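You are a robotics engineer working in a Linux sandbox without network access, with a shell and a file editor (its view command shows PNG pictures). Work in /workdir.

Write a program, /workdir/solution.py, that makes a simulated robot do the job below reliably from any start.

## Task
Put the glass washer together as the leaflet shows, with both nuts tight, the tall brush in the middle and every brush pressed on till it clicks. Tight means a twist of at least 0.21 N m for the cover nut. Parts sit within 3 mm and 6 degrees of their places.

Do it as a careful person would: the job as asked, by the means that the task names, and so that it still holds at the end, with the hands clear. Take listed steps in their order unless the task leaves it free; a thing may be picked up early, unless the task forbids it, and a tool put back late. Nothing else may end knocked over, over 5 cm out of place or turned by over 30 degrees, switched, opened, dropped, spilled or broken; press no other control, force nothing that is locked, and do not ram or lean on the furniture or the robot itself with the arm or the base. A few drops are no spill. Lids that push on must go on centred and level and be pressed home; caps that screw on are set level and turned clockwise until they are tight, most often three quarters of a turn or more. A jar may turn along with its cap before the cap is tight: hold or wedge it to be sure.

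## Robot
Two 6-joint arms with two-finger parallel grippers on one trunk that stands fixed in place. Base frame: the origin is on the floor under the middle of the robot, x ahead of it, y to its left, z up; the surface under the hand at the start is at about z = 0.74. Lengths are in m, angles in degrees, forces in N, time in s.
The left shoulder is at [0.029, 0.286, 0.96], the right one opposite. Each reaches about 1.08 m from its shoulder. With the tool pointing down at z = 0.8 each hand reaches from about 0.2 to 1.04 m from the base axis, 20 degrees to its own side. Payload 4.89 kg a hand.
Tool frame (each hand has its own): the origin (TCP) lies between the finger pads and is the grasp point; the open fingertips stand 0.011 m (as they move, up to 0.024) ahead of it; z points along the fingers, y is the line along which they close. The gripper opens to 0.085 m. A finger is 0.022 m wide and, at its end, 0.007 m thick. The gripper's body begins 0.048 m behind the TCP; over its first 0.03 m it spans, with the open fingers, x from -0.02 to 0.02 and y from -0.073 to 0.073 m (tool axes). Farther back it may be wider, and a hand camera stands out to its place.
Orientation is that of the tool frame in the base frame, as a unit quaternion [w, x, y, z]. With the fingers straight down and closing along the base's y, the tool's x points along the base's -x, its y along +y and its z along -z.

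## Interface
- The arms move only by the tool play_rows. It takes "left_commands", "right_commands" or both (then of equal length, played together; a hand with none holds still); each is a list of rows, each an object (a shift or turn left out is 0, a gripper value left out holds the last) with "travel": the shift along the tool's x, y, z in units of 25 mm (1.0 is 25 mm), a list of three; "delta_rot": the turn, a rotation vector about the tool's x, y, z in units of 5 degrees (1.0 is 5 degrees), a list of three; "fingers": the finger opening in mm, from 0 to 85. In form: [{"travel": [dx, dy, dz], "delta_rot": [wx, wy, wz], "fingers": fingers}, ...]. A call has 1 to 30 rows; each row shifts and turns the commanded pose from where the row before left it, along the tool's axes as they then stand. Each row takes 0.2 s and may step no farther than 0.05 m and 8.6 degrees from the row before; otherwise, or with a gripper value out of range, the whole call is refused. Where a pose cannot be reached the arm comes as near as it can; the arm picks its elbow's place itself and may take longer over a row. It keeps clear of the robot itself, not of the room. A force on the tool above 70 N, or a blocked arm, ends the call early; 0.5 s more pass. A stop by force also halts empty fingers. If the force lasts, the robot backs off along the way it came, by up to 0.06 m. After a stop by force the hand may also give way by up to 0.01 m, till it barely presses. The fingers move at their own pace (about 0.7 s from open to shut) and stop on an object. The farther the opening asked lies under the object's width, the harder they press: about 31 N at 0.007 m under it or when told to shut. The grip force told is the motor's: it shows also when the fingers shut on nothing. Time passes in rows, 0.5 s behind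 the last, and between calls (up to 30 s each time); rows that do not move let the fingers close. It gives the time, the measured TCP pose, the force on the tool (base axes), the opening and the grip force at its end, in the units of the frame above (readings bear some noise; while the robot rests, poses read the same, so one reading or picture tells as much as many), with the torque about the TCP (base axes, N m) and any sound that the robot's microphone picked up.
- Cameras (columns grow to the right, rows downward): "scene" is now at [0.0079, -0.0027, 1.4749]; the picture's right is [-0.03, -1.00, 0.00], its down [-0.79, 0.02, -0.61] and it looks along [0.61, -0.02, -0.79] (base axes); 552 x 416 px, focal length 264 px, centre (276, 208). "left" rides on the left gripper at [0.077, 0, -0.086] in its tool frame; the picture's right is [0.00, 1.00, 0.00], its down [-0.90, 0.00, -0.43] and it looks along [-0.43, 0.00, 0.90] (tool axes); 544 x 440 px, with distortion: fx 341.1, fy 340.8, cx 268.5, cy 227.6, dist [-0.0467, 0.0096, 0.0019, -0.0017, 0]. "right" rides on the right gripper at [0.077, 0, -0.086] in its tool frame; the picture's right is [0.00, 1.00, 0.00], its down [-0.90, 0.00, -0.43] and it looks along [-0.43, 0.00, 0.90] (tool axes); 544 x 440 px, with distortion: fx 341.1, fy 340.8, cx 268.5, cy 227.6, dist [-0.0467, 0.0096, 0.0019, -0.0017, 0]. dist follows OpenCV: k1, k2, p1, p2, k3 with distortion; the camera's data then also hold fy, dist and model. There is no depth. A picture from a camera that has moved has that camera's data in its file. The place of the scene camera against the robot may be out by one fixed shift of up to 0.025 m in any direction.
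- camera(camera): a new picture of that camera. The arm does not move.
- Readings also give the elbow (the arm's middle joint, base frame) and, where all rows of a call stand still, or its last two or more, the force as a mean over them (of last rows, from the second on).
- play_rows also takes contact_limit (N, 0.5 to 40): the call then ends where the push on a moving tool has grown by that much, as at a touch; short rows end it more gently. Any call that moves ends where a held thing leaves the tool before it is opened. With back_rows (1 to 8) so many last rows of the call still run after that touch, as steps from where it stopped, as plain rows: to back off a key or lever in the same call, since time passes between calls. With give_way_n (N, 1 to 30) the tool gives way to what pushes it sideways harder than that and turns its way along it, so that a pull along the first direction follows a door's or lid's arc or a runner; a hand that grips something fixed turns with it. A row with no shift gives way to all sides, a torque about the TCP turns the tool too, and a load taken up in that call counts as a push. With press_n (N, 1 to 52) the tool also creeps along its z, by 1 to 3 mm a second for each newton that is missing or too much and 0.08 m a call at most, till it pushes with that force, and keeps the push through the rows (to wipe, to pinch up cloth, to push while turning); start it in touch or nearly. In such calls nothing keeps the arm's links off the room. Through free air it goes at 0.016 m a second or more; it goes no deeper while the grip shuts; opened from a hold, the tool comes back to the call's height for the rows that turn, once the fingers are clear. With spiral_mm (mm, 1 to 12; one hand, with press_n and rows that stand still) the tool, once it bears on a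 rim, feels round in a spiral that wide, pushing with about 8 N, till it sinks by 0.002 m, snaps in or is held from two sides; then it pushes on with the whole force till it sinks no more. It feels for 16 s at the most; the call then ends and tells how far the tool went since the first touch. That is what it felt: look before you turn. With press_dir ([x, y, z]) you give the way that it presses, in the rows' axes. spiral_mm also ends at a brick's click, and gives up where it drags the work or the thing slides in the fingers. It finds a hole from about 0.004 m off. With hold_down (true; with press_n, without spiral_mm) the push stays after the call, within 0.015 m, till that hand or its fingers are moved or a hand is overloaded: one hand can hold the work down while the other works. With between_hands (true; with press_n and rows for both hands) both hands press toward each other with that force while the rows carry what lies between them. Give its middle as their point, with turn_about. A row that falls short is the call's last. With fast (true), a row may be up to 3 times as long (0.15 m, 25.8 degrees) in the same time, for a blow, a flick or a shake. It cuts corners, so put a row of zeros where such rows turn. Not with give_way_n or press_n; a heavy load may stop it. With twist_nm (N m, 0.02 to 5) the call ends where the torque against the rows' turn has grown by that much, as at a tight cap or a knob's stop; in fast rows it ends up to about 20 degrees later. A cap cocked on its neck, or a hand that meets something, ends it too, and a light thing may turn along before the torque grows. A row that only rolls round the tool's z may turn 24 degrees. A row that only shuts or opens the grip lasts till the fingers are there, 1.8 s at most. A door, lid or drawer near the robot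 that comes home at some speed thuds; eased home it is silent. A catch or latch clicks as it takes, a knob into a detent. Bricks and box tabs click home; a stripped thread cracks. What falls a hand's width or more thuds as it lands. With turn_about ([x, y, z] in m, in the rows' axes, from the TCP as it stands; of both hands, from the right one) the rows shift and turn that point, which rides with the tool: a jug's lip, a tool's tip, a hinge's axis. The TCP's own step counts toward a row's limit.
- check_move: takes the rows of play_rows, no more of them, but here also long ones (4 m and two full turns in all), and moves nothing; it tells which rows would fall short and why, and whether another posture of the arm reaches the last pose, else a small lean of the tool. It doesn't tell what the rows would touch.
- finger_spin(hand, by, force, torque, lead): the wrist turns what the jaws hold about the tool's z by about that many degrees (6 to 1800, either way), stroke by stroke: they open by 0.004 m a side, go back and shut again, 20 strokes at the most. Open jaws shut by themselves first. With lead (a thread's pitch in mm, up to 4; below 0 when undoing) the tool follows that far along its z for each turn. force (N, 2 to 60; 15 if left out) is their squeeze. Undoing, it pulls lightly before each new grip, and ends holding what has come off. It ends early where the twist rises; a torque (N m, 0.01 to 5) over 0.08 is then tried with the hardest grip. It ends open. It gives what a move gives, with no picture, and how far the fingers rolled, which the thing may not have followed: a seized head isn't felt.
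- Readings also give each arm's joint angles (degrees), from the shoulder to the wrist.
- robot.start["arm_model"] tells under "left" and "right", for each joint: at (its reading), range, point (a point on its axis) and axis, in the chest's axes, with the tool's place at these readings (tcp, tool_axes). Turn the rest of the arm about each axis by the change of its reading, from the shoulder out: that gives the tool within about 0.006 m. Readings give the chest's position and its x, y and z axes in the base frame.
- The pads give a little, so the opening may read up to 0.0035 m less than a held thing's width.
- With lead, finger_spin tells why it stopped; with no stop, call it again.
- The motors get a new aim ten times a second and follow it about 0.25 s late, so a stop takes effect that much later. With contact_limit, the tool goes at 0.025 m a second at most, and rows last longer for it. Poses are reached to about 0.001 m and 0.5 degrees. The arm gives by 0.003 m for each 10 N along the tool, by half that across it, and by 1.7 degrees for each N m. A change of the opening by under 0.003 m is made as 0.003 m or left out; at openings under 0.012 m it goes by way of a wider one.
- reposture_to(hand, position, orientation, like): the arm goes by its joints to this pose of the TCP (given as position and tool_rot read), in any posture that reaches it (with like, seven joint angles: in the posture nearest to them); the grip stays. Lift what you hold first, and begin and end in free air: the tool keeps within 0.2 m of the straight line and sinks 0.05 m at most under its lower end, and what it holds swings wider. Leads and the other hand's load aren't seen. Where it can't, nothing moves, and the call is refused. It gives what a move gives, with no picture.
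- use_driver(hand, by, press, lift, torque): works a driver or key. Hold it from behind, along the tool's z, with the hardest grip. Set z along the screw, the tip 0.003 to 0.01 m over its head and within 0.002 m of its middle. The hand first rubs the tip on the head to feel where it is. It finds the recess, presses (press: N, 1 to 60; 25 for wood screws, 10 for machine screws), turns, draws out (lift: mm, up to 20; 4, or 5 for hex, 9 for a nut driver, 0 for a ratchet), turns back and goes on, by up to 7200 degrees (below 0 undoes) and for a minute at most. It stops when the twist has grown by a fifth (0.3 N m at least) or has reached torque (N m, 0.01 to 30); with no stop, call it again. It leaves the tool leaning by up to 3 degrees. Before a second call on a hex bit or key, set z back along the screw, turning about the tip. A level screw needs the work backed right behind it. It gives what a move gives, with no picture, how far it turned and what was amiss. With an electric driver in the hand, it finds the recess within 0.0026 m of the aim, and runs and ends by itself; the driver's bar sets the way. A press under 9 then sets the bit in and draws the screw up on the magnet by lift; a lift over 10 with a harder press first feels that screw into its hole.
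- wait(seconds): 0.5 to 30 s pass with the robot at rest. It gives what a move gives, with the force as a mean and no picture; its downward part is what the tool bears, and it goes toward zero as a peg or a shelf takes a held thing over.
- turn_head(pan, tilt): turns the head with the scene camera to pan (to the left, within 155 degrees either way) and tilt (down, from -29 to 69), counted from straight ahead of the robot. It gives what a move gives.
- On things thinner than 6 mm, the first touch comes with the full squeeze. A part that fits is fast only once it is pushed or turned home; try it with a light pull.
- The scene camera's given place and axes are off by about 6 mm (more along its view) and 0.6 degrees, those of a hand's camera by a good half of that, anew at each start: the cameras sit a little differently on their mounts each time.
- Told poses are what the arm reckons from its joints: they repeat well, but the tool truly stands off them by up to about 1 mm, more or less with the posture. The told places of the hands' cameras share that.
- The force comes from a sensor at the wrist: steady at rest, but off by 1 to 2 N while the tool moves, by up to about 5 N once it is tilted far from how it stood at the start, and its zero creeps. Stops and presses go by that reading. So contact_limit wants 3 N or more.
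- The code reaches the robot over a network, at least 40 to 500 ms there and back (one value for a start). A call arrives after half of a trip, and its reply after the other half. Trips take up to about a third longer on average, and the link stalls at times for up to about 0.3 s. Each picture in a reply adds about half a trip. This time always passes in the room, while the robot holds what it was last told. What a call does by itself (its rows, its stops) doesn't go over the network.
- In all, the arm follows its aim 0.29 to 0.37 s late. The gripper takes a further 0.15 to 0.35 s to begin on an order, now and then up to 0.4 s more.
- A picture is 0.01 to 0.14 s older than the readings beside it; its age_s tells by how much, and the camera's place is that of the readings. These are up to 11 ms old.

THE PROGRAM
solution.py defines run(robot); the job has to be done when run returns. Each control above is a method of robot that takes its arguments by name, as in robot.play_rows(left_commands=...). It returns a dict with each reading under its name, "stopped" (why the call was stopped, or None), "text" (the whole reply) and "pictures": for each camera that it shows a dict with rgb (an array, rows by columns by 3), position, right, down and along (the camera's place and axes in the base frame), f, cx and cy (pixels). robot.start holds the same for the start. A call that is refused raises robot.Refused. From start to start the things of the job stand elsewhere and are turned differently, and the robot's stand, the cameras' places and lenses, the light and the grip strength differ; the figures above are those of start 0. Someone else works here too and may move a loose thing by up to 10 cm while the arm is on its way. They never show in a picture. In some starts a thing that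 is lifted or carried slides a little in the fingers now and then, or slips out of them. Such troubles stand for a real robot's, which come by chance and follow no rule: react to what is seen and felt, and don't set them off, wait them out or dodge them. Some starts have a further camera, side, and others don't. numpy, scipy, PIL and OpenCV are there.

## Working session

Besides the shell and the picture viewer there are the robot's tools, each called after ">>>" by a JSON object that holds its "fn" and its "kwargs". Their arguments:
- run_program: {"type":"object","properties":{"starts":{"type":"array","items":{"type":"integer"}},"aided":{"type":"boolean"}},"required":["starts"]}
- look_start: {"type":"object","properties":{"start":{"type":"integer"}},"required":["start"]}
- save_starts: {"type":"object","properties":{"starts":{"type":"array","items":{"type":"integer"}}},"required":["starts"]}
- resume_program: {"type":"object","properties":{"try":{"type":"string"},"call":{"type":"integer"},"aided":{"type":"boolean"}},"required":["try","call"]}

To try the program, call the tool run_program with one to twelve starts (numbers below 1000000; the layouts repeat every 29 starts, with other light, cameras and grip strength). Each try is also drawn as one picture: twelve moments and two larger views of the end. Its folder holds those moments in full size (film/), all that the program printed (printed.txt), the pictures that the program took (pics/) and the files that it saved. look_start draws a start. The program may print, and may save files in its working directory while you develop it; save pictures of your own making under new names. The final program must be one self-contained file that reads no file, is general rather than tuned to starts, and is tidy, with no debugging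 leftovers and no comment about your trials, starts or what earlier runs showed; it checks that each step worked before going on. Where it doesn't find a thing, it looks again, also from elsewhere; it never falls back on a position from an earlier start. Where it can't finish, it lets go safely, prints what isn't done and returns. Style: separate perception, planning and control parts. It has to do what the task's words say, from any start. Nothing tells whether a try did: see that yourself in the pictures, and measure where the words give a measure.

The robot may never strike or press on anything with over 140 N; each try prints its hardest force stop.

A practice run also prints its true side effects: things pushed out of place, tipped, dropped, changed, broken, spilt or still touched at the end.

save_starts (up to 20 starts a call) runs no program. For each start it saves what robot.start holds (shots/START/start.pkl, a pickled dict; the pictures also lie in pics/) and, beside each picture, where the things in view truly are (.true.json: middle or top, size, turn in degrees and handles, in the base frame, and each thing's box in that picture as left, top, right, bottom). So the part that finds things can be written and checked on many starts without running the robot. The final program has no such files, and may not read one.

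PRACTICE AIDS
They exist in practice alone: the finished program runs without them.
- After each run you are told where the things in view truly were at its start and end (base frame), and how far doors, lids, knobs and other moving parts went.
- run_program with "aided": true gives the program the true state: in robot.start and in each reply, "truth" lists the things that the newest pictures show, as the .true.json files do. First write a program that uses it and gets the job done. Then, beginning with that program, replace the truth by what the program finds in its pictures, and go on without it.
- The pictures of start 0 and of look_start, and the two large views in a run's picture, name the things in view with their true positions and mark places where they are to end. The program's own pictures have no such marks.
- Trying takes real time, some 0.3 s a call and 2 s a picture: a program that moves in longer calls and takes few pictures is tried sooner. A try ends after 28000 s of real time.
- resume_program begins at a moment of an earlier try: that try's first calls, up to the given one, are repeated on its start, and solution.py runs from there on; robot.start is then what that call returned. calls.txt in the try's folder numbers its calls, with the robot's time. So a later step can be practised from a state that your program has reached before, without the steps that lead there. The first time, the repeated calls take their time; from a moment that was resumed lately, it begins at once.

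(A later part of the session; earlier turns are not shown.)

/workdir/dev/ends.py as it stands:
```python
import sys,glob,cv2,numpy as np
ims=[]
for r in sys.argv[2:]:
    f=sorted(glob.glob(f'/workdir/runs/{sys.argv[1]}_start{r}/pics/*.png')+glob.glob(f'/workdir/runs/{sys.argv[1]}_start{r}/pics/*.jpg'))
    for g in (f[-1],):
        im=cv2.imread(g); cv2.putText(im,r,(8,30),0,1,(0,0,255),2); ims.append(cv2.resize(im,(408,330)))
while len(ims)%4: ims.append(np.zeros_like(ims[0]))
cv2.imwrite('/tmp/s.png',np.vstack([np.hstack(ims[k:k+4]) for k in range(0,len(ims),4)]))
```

View /tmp/s.png

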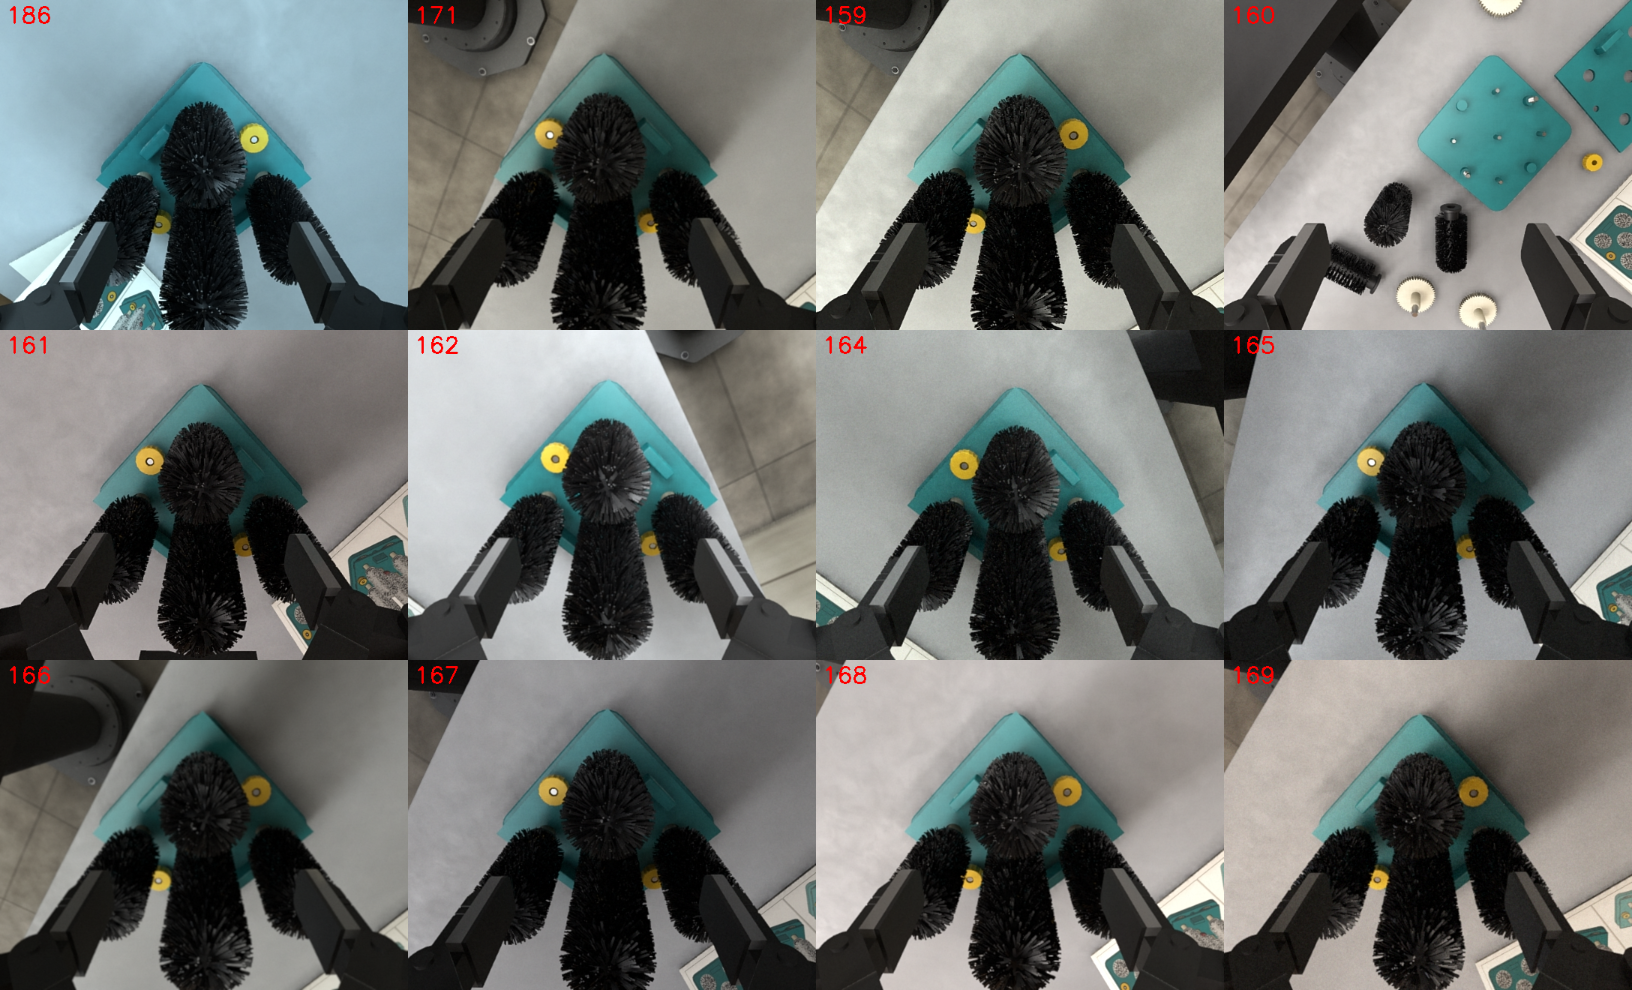

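>>> {"fn": "run_program", "kwargs": {"starts": [160,170,172,173,174,175,176,177,178,179,180,181], "aided": false}}

```text
start 160: the program ran to its end; ended at 1111 s after 514 calls; force stops 0; side effects: none; picture: runs/042_start160/film.png
truly, at the start (base frame, m): glass washer base middle [0.46, 0.0, 0.767], turned -90.0 degrees; brush gear middle [0.587, -0.458, 0.769], turned 72.0 degrees; brush gear middle [0.55, -0.308, 0.769], turned 152.0 degrees; brush gear middle [0.663, -0.26, 0.769], turned -95.0 degrees; gear cover middle [0.567, 0.223, 0.753], turned -94.0 degrees; tall brush middle [0.402, -0.182, 0.818], turned -136.0 degrees; short brush middle [0.419, -0.335, 0.766], turned -170.0 degrees; short brush middle [0.518, -0.176, 0.766], turned -48.0 degrees; short brush middle [0.533, 0.448, 0.766], turned -76.0 degrees; short brush middle [0.362, 0.424, 0.766], turned -22.0 degrees; cover nut middle [0.618, 0.079, 0.749], turned 80.0 degrees; cover nut middle [0.673, -0.095, 0.749], turned -10.0 degrees; leaflet middle [0.789, 0.166, 0.873], turned -89.0 degrees
truly, at the end (base frame, m): glass washer base middle [0.459, 0.0, 0.767], turned -90.0 degrees; brush gear middle [0.46, 0.0, 0.789], turned -171.0 degrees; brush gear middle [0.509, 0.049, 0.789], turned 66.0 degrees; brush gear middle [0.41, -0.05, 0.789], turned 87.0 degrees; brush gear middle [0.509, -0.05, 0.789], turned 137.0 degrees; gear cover middle [0.459, 0.0, 0.785], turned -90.0 degrees; tall brush middle [0.46, 0.0, 0.878], turned -136.0 degrees; short brush middle [0.41, 0.05, 0.858], turned -105.0 degrees; short brush middle [0.509, -0.05, 0.858], turned -106.0 degrees; short brush middle [0.509, 0.049, 0.858], turned 70.0 degrees; short brush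 middle [0.41, -0.05, 0.858], turned 105.0 degrees; cover nut middle [0.46, -0.075, 0.785], turned 56.0 degrees
Looking again because the short brush is not where it was seen.

start 170: the program ran to its end; ended at 1180 s after 523 calls; force stops 0; side effects: none; picture: runs/042_start170/film.png
truly, at the start (base frame, m): glass washer base middle [0.419, 0.017, 0.767], turned 90.0 degrees; brush gear middle [0.422, 0.205, 0.769], turned 42.0 degrees; brush gear middle [0.491, 0.451, 0.769], turned -9.0 degrees; brush gear middle [0.648, -0.201, 0.769], turned -167.0 degrees; brush gear middle [0.61, 0.014, 0.769], turned -152.0 degrees; brush gear middle [0.356, -0.218, 0.769], turned -45.0 degrees; gear cover middle [0.62, 0.275, 0.753], turned -87.0 degrees; tall brush middle [0.408, -0.338, 0.766], turned 52.0 degrees; short brush middle [0.571, -0.455, 0.766], turned -42.0 degrees; short brush middle [0.529, -0.253, 0.766], turned -170.0 degrees; short brush middle [0.682, 0.428, 0.766], turned -17.0 degrees; short brush middle [0.367, 0.323, 0.766], turned 156.0 degrees; cover nut middle [0.503, -0.135, 0.749], turned -162.0 degrees; cover nut middle [0.695, -0.003, 0.749], turned 103.0 degrees; leaflet middle [0.873, 0.041, 0.873], turned -91.0 degrees
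truly, at the end (base frame, m): glass washer base middle [0.419, 0.017, 0.767], turned 90.0 degrees; brush gear middle [0.418, 0.017, 0.789], turned 42.0 degrees; brush gear middle [0.469, -0.032, 0.789], turned 178.0 degrees; brush gear middle [0.468, 0.066, 0.789], turned -138.0 degrees; brush gear middle [0.369, -0.033, 0.789], turned -30.0 degrees; gear cover middle [0.418, 0.017, 0.785], turned -90.0 degrees; tall brush middle [0.418, 0.017, 0.878], turned -90.0 degrees; short brush middle [0.469, -0.032, 0.858], turned -105.0 degrees; short brush middle [0.368, 0.067, 0.858], turned -105.0 degrees; short brush middle [0.468, 0.066, 0.858], turned 104.0 degrees; short brush middle [0.369, -0.033, 0.858], turned 104.0 degrees; cover nut middle [0.419, -0.058, 0.785], turned 174.0 degrees; cover nut middle [0.418, 0.092, 0.785], turned 82.0 degrees
Looking again because the gear is not where it was seen.

start 172: the program ran to its end; ended at 1185 s after 515 calls; force stops 0; side effects: none; picture: runs/042_start172/film.png
truly, at the start (base frame, m): glass washer base middle [0.465, 0.064, 0.767], turned -93.0 degrees; brush gear middle [0.407, 0.287, 0.769], turned -71.0 degrees; gear cover middle [0.57, 0.275, 0.753], turned -87.0 degrees; tall brush middle [0.602, -0.197, 0.766], turned -25.0 degrees; short brush middle [0.64, 0.094, 0.766], turned -115.0 degrees; short brush middle [0.579, 0.453, 0.766], turned 71.0 degrees; cover nut middle [0.478, -0.075, 0.749], turned -78.0 degrees; cover nut middle [0.548, -0.107, 0.749], turned 164.0 degrees; leaflet middle [0.814, 0.055, 0.873], turned -93.0 degrees
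truly, at the end (base frame, m): glass washer base middle [0.465, 0.064, 0.767], turned -93.0 degrees; brush gear middle [0.465, 0.064, 0.789], turned -69.0 degrees; brush gear middle [0.517, 0.11, 0.789], turned 19.0 degrees; brush gear middle [0.412, 0.017, 0.789], turned 148.0 degrees; brush gear middle [0.512, 0.012, 0.789], turned -52.0 degrees; gear cover middle [0.464, 0.065, 0.785], turned -93.0 degrees; tall brush middle [0.465, 0.064, 0.878], turned -90.0 degrees; short brush middle [0.512, 0.012, 0.858], turned -120.0 degrees; short brush middle [0.418, 0.116, 0.858], turned 76.0 degrees; short brush middle [0.412, 0.017, 0.858], turned 104.0 degrees; short brush middle [0.517, 0.11, 0.858], turned 104.0 degrees; cover nut middle [0.469, 0.139, 0.785], turned -157.0 degrees; cover nut middle [0.46, -0.011, 0.785], turned -171.0 degrees
Looking again because the gear is not where it was seen.

start 173: the program ran to its end; ended at 1198 s after 469 calls; force stops 0; side effects: none; picture: runs/042_start173/film.png
truly, at the start (base frame, m): glass washer base middle [0.447, -0.1, 0.767], turned -86.0 degrees; brush gear middle [0.645, -0.029, 0.769], turned 93.0 degrees; brush gear middle [0.354, 0.089, 0.769], turned 28.0 degrees; brush gear middle [0.667, -0.304, 0.769], turned 101.0 degrees; brush gear middle [0.283, -0.161, 0.769], turned 151.0 degrees; brush gear middle [0.412, -0.261, 0.769], turned 85.0 degrees; gear cover middle [0.517, 0.148, 0.753], turned 0.0 degrees; tall brush middle [0.336, -0.566, 0.766], turned -108.0 degrees; short brush middle [0.498, -0.514, 0.766], turned -137.0 degrees; short brush middle [0.484, -0.385, 0.766], turned 20.0 degrees; short brush middle [0.635, 0.333, 0.766], turned -149.0 degrees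; short brush middle [0.402, 0.383, 0.766], turned -108.0 degrees; cover nut middle [0.319, -0.365, 0.749], turned 19.0 degrees; cover nut middle [0.667, -0.209, 0.749], turned 78.0 degrees; leaflet middle [0.817, 0.015, 0.873], turned -91.0 degrees
truly, at the end (base frame, m): glass washer base middle [0.446, -0.1, 0.767], turned -86.0 degrees; brush gear middle [0.401, -0.152, 0.789], turned 122.0 degrees; brush gear middle [0.447, -0.1, 0.789], turned 28.0 degrees; brush gear middle [0.493, -0.047, 0.789], turned 117.0 degrees; brush gear middle [0.394, -0.054, 0.789], turned 136.0 degrees; brush gear middle [0.5, -0.146, 0.789], turned 70.0 degrees; gear cover middle [0.446, -0.1, 0.785], turned -86.0 degrees; tall brush middle [0.447, -0.1, 0.878], turned -90.0 degrees; short brush middle [0.5, -0.146, 0.858], turned -104.0 degrees; short brush middle [0.394, -0.054, 0.858], turned -106.0 degrees; short brush middle [0.493, -0.047, 0.858], turned 120.0 degrees; short brush middle [0.401, -0.152, 0.858], turned 120.0 degrees; cover nut middle [0.441, -0.025, 0.785], turned -1.0 degrees; cover nut middle [0.452, -0.175, 0.785], turned 52.0 degrees

start 174: the program ran to its end; ended at 1200 s after 485 calls; force stops 0; side effects: none; picture: runs/042_start174/film.png
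truly, at the start (base frame, m): glass washer base middle [0.571, -0.046, 0.767], turned -113.0 degrees; brush gear middle [0.606, 0.212, 0.769], turned 31.0 degrees; brush gear middle [0.42, 0.182, 0.769], turned 33.0 degrees; brush gear middle [0.603, -0.405, 0.769], turned 18.0 degrees; brush gear middle [0.436, -0.252, 0.769], turned 178.0 degrees; brush gear middle [0.551, -0.252, 0.769], turned -56.0 degrees; gear cover middle [0.475, 0.398, 0.753], turned 172.0 degrees; tall brush middle [0.459, -0.461, 0.766], turned 164.0 degrees; short brush middle [0.786, -0.424, 0.766], turned -38.0 degrees; short brush middle [0.676, -0.269, 0.766], turned 37.0 degrees; short brush middle [0.672, 0.369, 0.766], turned 2.0 degrees; short brush middle [0.702, 0.51, 0.766], turned 52.0 degrees; cover nut middle [0.375, 0.092, 0.749], turned 6.0 degrees; cover nut middle [0.772, -0.213, 0.749], turned 178.0 degrees; leaflet middle [0.918, 0.031, 0.873], turned -90.0 degrees
truly, at the end (base frame, m): glass washer base middle [0.571, -0.046, 0.767], turned -113.0 degrees; brush gear middle [0.571, -0.046, 0.789], turned 31.0 degrees; brush gear middle [0.635, -0.019, 0.789], turned 33.0 degrees; brush gear middle [0.506, -0.072, 0.789], turned 17.0 degrees; brush gear middle [0.597, -0.111, 0.789], turned 133.0 degrees; brush gear middle [0.544, 0.02, 0.789], turned -101.0 degrees; gear cover middle [0.572, -0.046, 0.785], turned -113.0 degrees; tall brush middle [0.571, -0.046, 0.878], turned -90.0 degrees; short brush middle [0.506, -0.072, 0.858], turned -90.0 degrees; short brush middle [0.635, -0.019, 0.858], turned -91.0 degrees; short brush middle [0.597, -0.111, 0.858], turned 45.0 degrees; short brush middle [0.544, 0.02, 0.858], turned 46.0 degrees; cover nut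 middle [0.542, -0.115, 0.785], turned -20.0 degrees; cover nut middle [0.599, 0.024, 0.785], turned 159.0 degrees

start 175: the program ran to its end; ended at 1314 s after 485 calls; force stops 0; side effects: none; picture: runs/042_start175/film.png
truly, at the start (base frame, m): glass washer base middle [0.389, -0.126, 0.767], turned 95.0 degrees; brush gear middle [0.372, 0.077, 0.769], turned 159.0 degrees; brush gear middle [0.355, 0.276, 0.769], turned 52.0 degrees; brush gear middle [0.793, -0.282, 0.769], turned 143.0 degrees; brush gear middle [0.461, -0.331, 0.769], turned 176.0 degrees; brush gear middle [0.718, -0.435, 0.769], turned 23.0 degrees; gear cover middle [0.595, 0.129, 0.753], turned 87.0 degrees; tall brush middle [0.511, -0.54, 0.766], turned 47.0 degrees; short brush middle [0.591, -0.388, 0.766], turned -46.0 degrees; short brush middle [0.586, -0.269, 0.766], turned 13.0 degrees; short brush middle [0.63, 0.347, 0.766], turned 150.0 degrees; short brush middle [0.391, 0.409, 0.766], turned -61.0 degrees; cover nut middle [0.593, -0.072, 0.749], turned 107.0 degrees; cover nut middle [0.527, -0.061, 0.749], turned 77.0 degrees; leaflet middle [0.865, 0.042, 0.873], turned -97.0 degrees
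truly, at the end (base frame, m): glass washer base middle [0.389, -0.126, 0.767], turned 95.0 degrees; brush gear middle [0.389, -0.126, 0.789], turned 160.0 degrees; brush gear middle [0.443, -0.171, 0.789], turned 37.0 degrees; brush gear middle [0.344, -0.18, 0.789], turned 158.0 degrees; brush gear middle [0.335, -0.081, 0.789], turned 161.0 degrees; brush gear middle [0.434, -0.073, 0.789], turned 37.0 degrees; gear cover middle [0.388, -0.125, 0.785], turned 95.0 degrees; tall brush middle [0.389, -0.126, 0.878], turned -90.0 degrees; short brush middle [0.443, -0.171, 0.858], turned -104.0 degrees; short brush middle [0.335, -0.081, 0.858], turned -104.0 degrees; short brush middle [0.434, -0.073, 0.858], turned 119.0 degrees; short brush middle [0.344, -0.18, 0.858], turned 119.0 degrees; cover nut middle [0.382, -0.051, 0.785], turned 89.0 degrees; cover nut middle [0.396, -0.201, 0.785], turned 53.0 degrees

start 176: the program ran to its end; ended at 1138 s after 465 calls; force stops 0; side effects: none; picture: runs/042_start176/film.png
truly, at the start (base frame, m): glass washer base middle [0.571, -0.006, 0.767], turned -91.0 degrees; brush gear middle [0.404, 0.089, 0.769], turned 117.0 degrees; brush gear middle [0.462, 0.226, 0.769], turned 114.0 degrees; brush gear middle [0.724, 0.062, 0.769], turned -168.0 degrees; brush gear middle [0.414, -0.147, 0.769], turned 8.0 degrees; brush gear middle [0.528, -0.283, 0.769], turned -135.0 degrees; gear cover middle [0.664, 0.229, 0.753], turned -81.0 degrees; tall brush middle [0.657, -0.467, 0.766], turned 78.0 degrees; short brush middle [0.482, -0.407, 0.766], turned 44.0 degrees; short brush middle [0.683, -0.198, 0.766], turned 162.0 degrees; short brush middle [0.805, 0.407, 0.766], turned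 -139.0 degrees; short brush middle [0.609, 0.416, 0.766], turned -102.0 degrees; cover nut middle [0.742, -0.298, 0.749], turned 55.0 degrees; cover nut middle [0.75, -0.12, 0.749], turned -180.0 degrees; leaflet middle [0.903, 0.091, 0.873], turned -90.0 degrees
truly, at the end (base frame, m): glass washer base middle [0.57, -0.006, 0.767], turned -91.0 degrees; brush gear middle [0.521, 0.044, 0.789], turned 102.0 degrees; brush gear middle [0.619, -0.056, 0.789], turned 99.0 degrees; brush gear middle [0.57, -0.006, 0.789], turned -168.0 degrees; brush gear middle [0.621, 0.043, 0.789], turned 23.0 degrees; brush gear middle [0.521, -0.055, 0.789], turned -120.0 degrees; gear cover middle [0.57, -0.007, 0.785], turned -90.0 degrees; tall brush middle [0.57, -0.006, 0.878], turned -95.0 degrees; short brush middle [0.619, -0.056, 0.858], turned -104.0 degrees; short brush middle [0.621, 0.043, 0.858], turned -75.0 degrees; short brush middle [0.521, 0.044, 0.858], turned 80.0 degrees; short brush middle [0.521, -0.055, 0.858], turned 110.0 degrees; cover nut middle [0.57, -0.081, 0.785], turned 32.0 degrees

start 177: the program ran to its end; ended at 1193 s after 486 calls; force stops 0; side effects: none; picture: runs/042_start177/film.png
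truly, at the start (base frame, m): glass washer base middle [0.561, 0.066, 0.767], turned -89.0 degrees; brush gear middle [0.448, 0.268, 0.769], turned 52.0 degrees; brush gear middle [0.44, 0.429, 0.769], turned 92.0 degrees; brush gear middle [0.614, -0.177, 0.769], turned -164.0 degrees; brush gear middle [0.404, 0.03, 0.769], turned 156.0 degrees; brush gear middle [0.695, -0.342, 0.769], turned 47.0 degrees; gear cover middle [0.678, 0.277, 0.753], turned -89.0 degrees; tall brush middle [0.471, -0.143, 0.766], turned -114.0 degrees; short brush middle [0.532, -0.376, 0.766], turned -144.0 degrees; short brush middle [0.721, -0.231, 0.766], turned -176.0 degrees; short brush middle [0.743, 0.465, 0.766], turned -167.0 degrees; short brush middle [0.566, 0.504, 0.766], turned 88.0 degrees; cover nut middle [0.757, -0.045, 0.749], turned 179.0 degrees; cover nut middle [0.659, -0.101, 0.749], turned -101.0 degrees; leaflet middle [0.917, 0.126, 0.873], turned -87.0 degrees
truly, at the end (base frame, m): glass washer base middle [0.56, 0.066, 0.767], turned -89.0 degrees; brush gear middle [0.559, 0.066, 0.789], turned 52.0 degrees; brush gear middle [0.509, 0.114, 0.789], turned 78.0 degrees; brush gear middle [0.511, 0.015, 0.789], turned -149.0 degrees; brush gear middle [0.61, 0.018, 0.789], turned 142.0 degrees; gear cover middle [0.559, 0.066, 0.785], turned -89.0 degrees; tall brush middle [0.559, 0.066, 0.878], turned -90.0 degrees; short brush middle [0.61, 0.018, 0.858], turned -104.0 degrees; short brush middle [0.608, 0.117, 0.858], turned -71.0 degrees; short brush middle [0.511, 0.015, 0.858], turned 104.0 degrees; short brush middle [0.509, 0.114, 0.858], turned 76.0 degrees; cover nut middle [0.558, 0.141, 0.785], turned 159.0 degrees; cover nut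 middle [0.562, -0.009, 0.785], turned -126.0 degrees

start 178: the program ran to its end; ended at 1342 s after 584 calls; force stops 0; side effects: none; picture: runs/042_start178/film.png
truly, at the start (base frame, m): glass washer base middle [0.47, -0.068, 0.767], turned -86.0 degrees; brush gear middle [0.637, -0.054, 0.769], turned 6.0 degrees; brush gear middle [0.4, 0.346, 0.769], turned 153.0 degrees; brush gear middle [0.734, -0.391, 0.769], turned 163.0 degrees; brush gear middle [0.31, -0.186, 0.769], turned -162.0 degrees; brush gear middle [0.278, -0.011, 0.769], turned -9.0 degrees; gear cover middle [0.554, 0.156, 0.753], turned -8.0 degrees; tall brush middle [0.518, -0.468, 0.766], turned 49.0 degrees; short brush middle [0.371, -0.475, 0.766], turned 64.0 degrees; short brush middle [0.405, -0.33, 0.766], turned 11.0 degrees; short brush middle [0.6, 0.327, 0.798], turned -71.0 degrees; short brush middle [0.5, 0.35, 0.798], turned -109.0 degrees; cover nut middle [0.543, -0.211, 0.749], turned -50.0 degrees; cover nut middle [0.593, -0.323, 0.749], turned 43.0 degrees; leaflet middle [0.812, -0.041, 0.873], turned -88.0 degrees
truly, at the end (base frame, m): glass washer base middle [0.47, -0.068, 0.767], turned -87.0 degrees; brush gear middle [0.516, -0.016, 0.789], turned 168.0 degrees; brush gear middle [0.47, -0.068, 0.789], turned 163.0 degrees; brush gear middle [0.522, -0.115, 0.789], turned -177.0 degrees; brush gear middle [0.423, -0.121, 0.789], turned 17.0 degrees; gear cover middle [0.471, -0.069, 0.785], turned -87.0 degrees; tall brush middle [0.47, -0.068, 0.878], turned -90.0 degrees; short brush middle [0.522, -0.115, 0.858], turned -104.0 degrees; short brush middle [0.516, -0.016, 0.858], turned 130.0 degrees; short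 brush middle [0.423, -0.121, 0.858], turned -41.0 degrees; short brush middle [0.418, -0.022, 0.858], turned -124.0 degrees; cover nut middle [0.474, -0.143, 0.785], turned 19.0 degrees
Looking again because the short brush is not where it was seen.
Looking again because the short brush has swung round between the pads.

start 179: the program ran to its end; ended at 1182 s after 469 calls; force stops 0; side effects: none; picture: runs/042_start179/film.png
truly, at the start (base frame, m): glass washer base middle [0.56, -0.098, 0.767], turned -89.0 degrees; brush gear middle [0.398, -0.014, 0.769], turned 115.0 degrees; brush gear middle [0.464, 0.172, 0.769], turned 172.0 degrees; brush gear middle [0.904, -0.396, 0.769], turned 112.0 degrees; brush gear middle [0.394, -0.308, 0.769], turned -62.0 degrees; brush gear middle [0.714, -0.412, 0.769], turned -38.0 degrees; gear cover middle [0.67, 0.125, 0.753], turned -87.0 degrees; tall brush middle [0.496, -0.629, 0.766], turned -53.0 degrees; short brush middle [0.548, -0.459, 0.766], turned 139.0 degrees; short brush middle [0.76, -0.125, 0.766], turned -41.0 degrees; short brush middle [0.697, 0.313, 0.766], turned 51.0 degrees; short brush middle [0.459, 0.353, 0.766], turned -33.0 degrees; cover nut middle [0.785, -0.262, 0.749], turned 154.0 degrees; cover nut middle [0.774, -0.029, 0.749], turned -17.0 degrees
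truly, at the end (base frame, m): glass washer base middle [0.559, -0.098, 0.767], turned -89.0 degrees; brush gear middle [0.607, -0.048, 0.789], turned 130.0 degrees; brush gear middle [0.559, -0.098, 0.789], turned 173.0 degrees; brush gear middle [0.511, -0.148, 0.789], turned 128.0 degrees; brush gear middle [0.508, -0.049, 0.789], turned -76.0 degrees; brush gear middle [0.609, -0.147, 0.789], turned -53.0 degrees; gear cover middle [0.559, -0.098, 0.785], turned -89.0 degrees; tall brush middle [0.559, -0.098, 0.878], turned -90.0 degrees; short brush middle [0.511, -0.148, 0.858], turned -74.0 degrees; short brush middle [0.609, -0.147, 0.858], turned -104.0 degrees; short brush middle [0.607, -0.048, 0.858], turned 104.0 degrees; short brush middle [0.508, -0.049, 0.858], turned 75.0 degrees; cover nut middle [0.56, -0.173, 0.785], turned 131.0 degrees; cover nut middle [0.558, -0.023, 0.785], turned -51.0 degrees

start 180: the program ran to its end; ended at 1276 s after 475 calls; force stops 0; side effects: none; picture: runs/042_start180/film.png
truly, at the start (base frame, m): glass washer base middle [0.46, 0.05, 0.767], turned -90.0 degrees; brush gear middle [0.405, -0.118, 0.769], turned 67.0 degrees; brush gear middle [0.563, 0.428, 0.769], turned -101.0 degrees; brush gear middle [0.694, -0.263, 0.769], turned -1.0 degrees; gear cover middle [0.579, 0.26, 0.753], turned 175.0 degrees; tall brush middle [0.62, -0.37, 0.766], turned 15.0 degrees; short brush middle [0.562, -0.177, 0.766], turned 166.0 degrees; short brush middle [0.732, 0.404, 0.766], turned 89.0 degrees; short brush middle [0.456, 0.466, 0.766], turned -77.0 degrees; cover nut middle [0.595, -0.075, 0.749], turned 95.0 degrees; cover nut middle [0.639, 0.031, 0.749], turned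 85.0 degrees; leaflet middle [0.819, 0.017, 0.873], turned -86.0 degrees
truly, at the end (base frame, m): glass washer base middle [0.46, 0.05, 0.767], turned -90.0 degrees; brush gear middle [0.509, 0.0, 0.789], turned -16.0 degrees; brush gear middle [0.41, 0.001, 0.789], turned 82.0 degrees; brush gear middle [0.46, 0.05, 0.789], turned 113.0 degrees; gear cover middle [0.459, 0.051, 0.785], turned 90.0 degrees; tall brush middle [0.46, 0.05, 0.878], turned -89.0 degrees; short brush middle [0.509, 0.0, 0.858], turned -104.0 degrees; short brush middle [0.41, 0.001, 0.858], turned -76.0 degrees; short brush middle [0.509, 0.099, 0.858], turned 105.0 degrees; short brush middle [0.41, 0.099, 0.858], turned 76.0 degrees; cover nut middle [0.46, -0.025, 0.785], turned 62.0 degrees

start 181: the program ran to its end; ended at 1281 s after 478 calls; force stops 0; side effects: none; picture: runs/042_start181/film.png
truly, at the start (base frame, m): glass washer base middle [0.527, 0.032, 0.767], turned 102.0 degrees; brush gear middle [0.487, 0.469, 0.769], turned -69.0 degrees; brush gear middle [0.51, 0.268, 0.769], turned 180.0 degrees; brush gear middle [0.726, -0.153, 0.769], turned -175.0 degrees; brush gear middle [0.646, -0.477, 0.769], turned 174.0 degrees; brush gear middle [0.429, -0.266, 0.769], turned -111.0 degrees; gear cover middle [0.678, 0.276, 0.753], turned -93.0 degrees; tall brush middle [0.684, -0.359, 0.766], turned 9.0 degrees; short brush middle [0.572, -0.26, 0.766], turned 85.0 degrees; short brush middle [0.764, -0.25, 0.766], turned -141.0 degrees; short brush middle [0.645, 0.464, 0.766], turned -114.0 degrees; short brush middle [0.4, 0.269, 0.766], turned 140.0 degrees; cover nut middle [0.773, 0.038, 0.749], turned 79.0 degrees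; cover nut middle [0.783, -0.029, 0.749], turned -1.0 degrees
truly, at the end (base frame, m): glass washer base middle [0.527, 0.032, 0.767], turned 102.0 degrees; brush gear middle [0.468, 0.071, 0.789], turned -68.0 degrees; brush gear middle [0.586, -0.006, 0.789], turned 174.0 degrees; brush gear middle [0.488, -0.026, 0.789], turned -81.0 degrees; gear cover middle [0.526, 0.033, 0.785], turned -78.0 degrees; tall brush middle [0.527, 0.032, 0.878], turned -89.0 degrees; short brush middle [0.488, -0.026, 0.858], turned -60.0 degrees; short brush middle [0.565, 0.091, 0.858], turned -60.0 degrees; short brush middle [0.586, -0.006, 0.858], turned 75.0 degrees; short brush middle [0.468, 0.071, 0.858], turned 90.0 degrees; cover nut middle [0.542, -0.041, 0.785], turned 61.0 degrees; cover nut middle [0.511, 0.106, 0.785], turned -23.0 degrees
```

```bash
cd /workdir; python dev/ends.py 042 160 170 172 173 174 175 176 177 178 179 180 181
```

```text
(no output)
```

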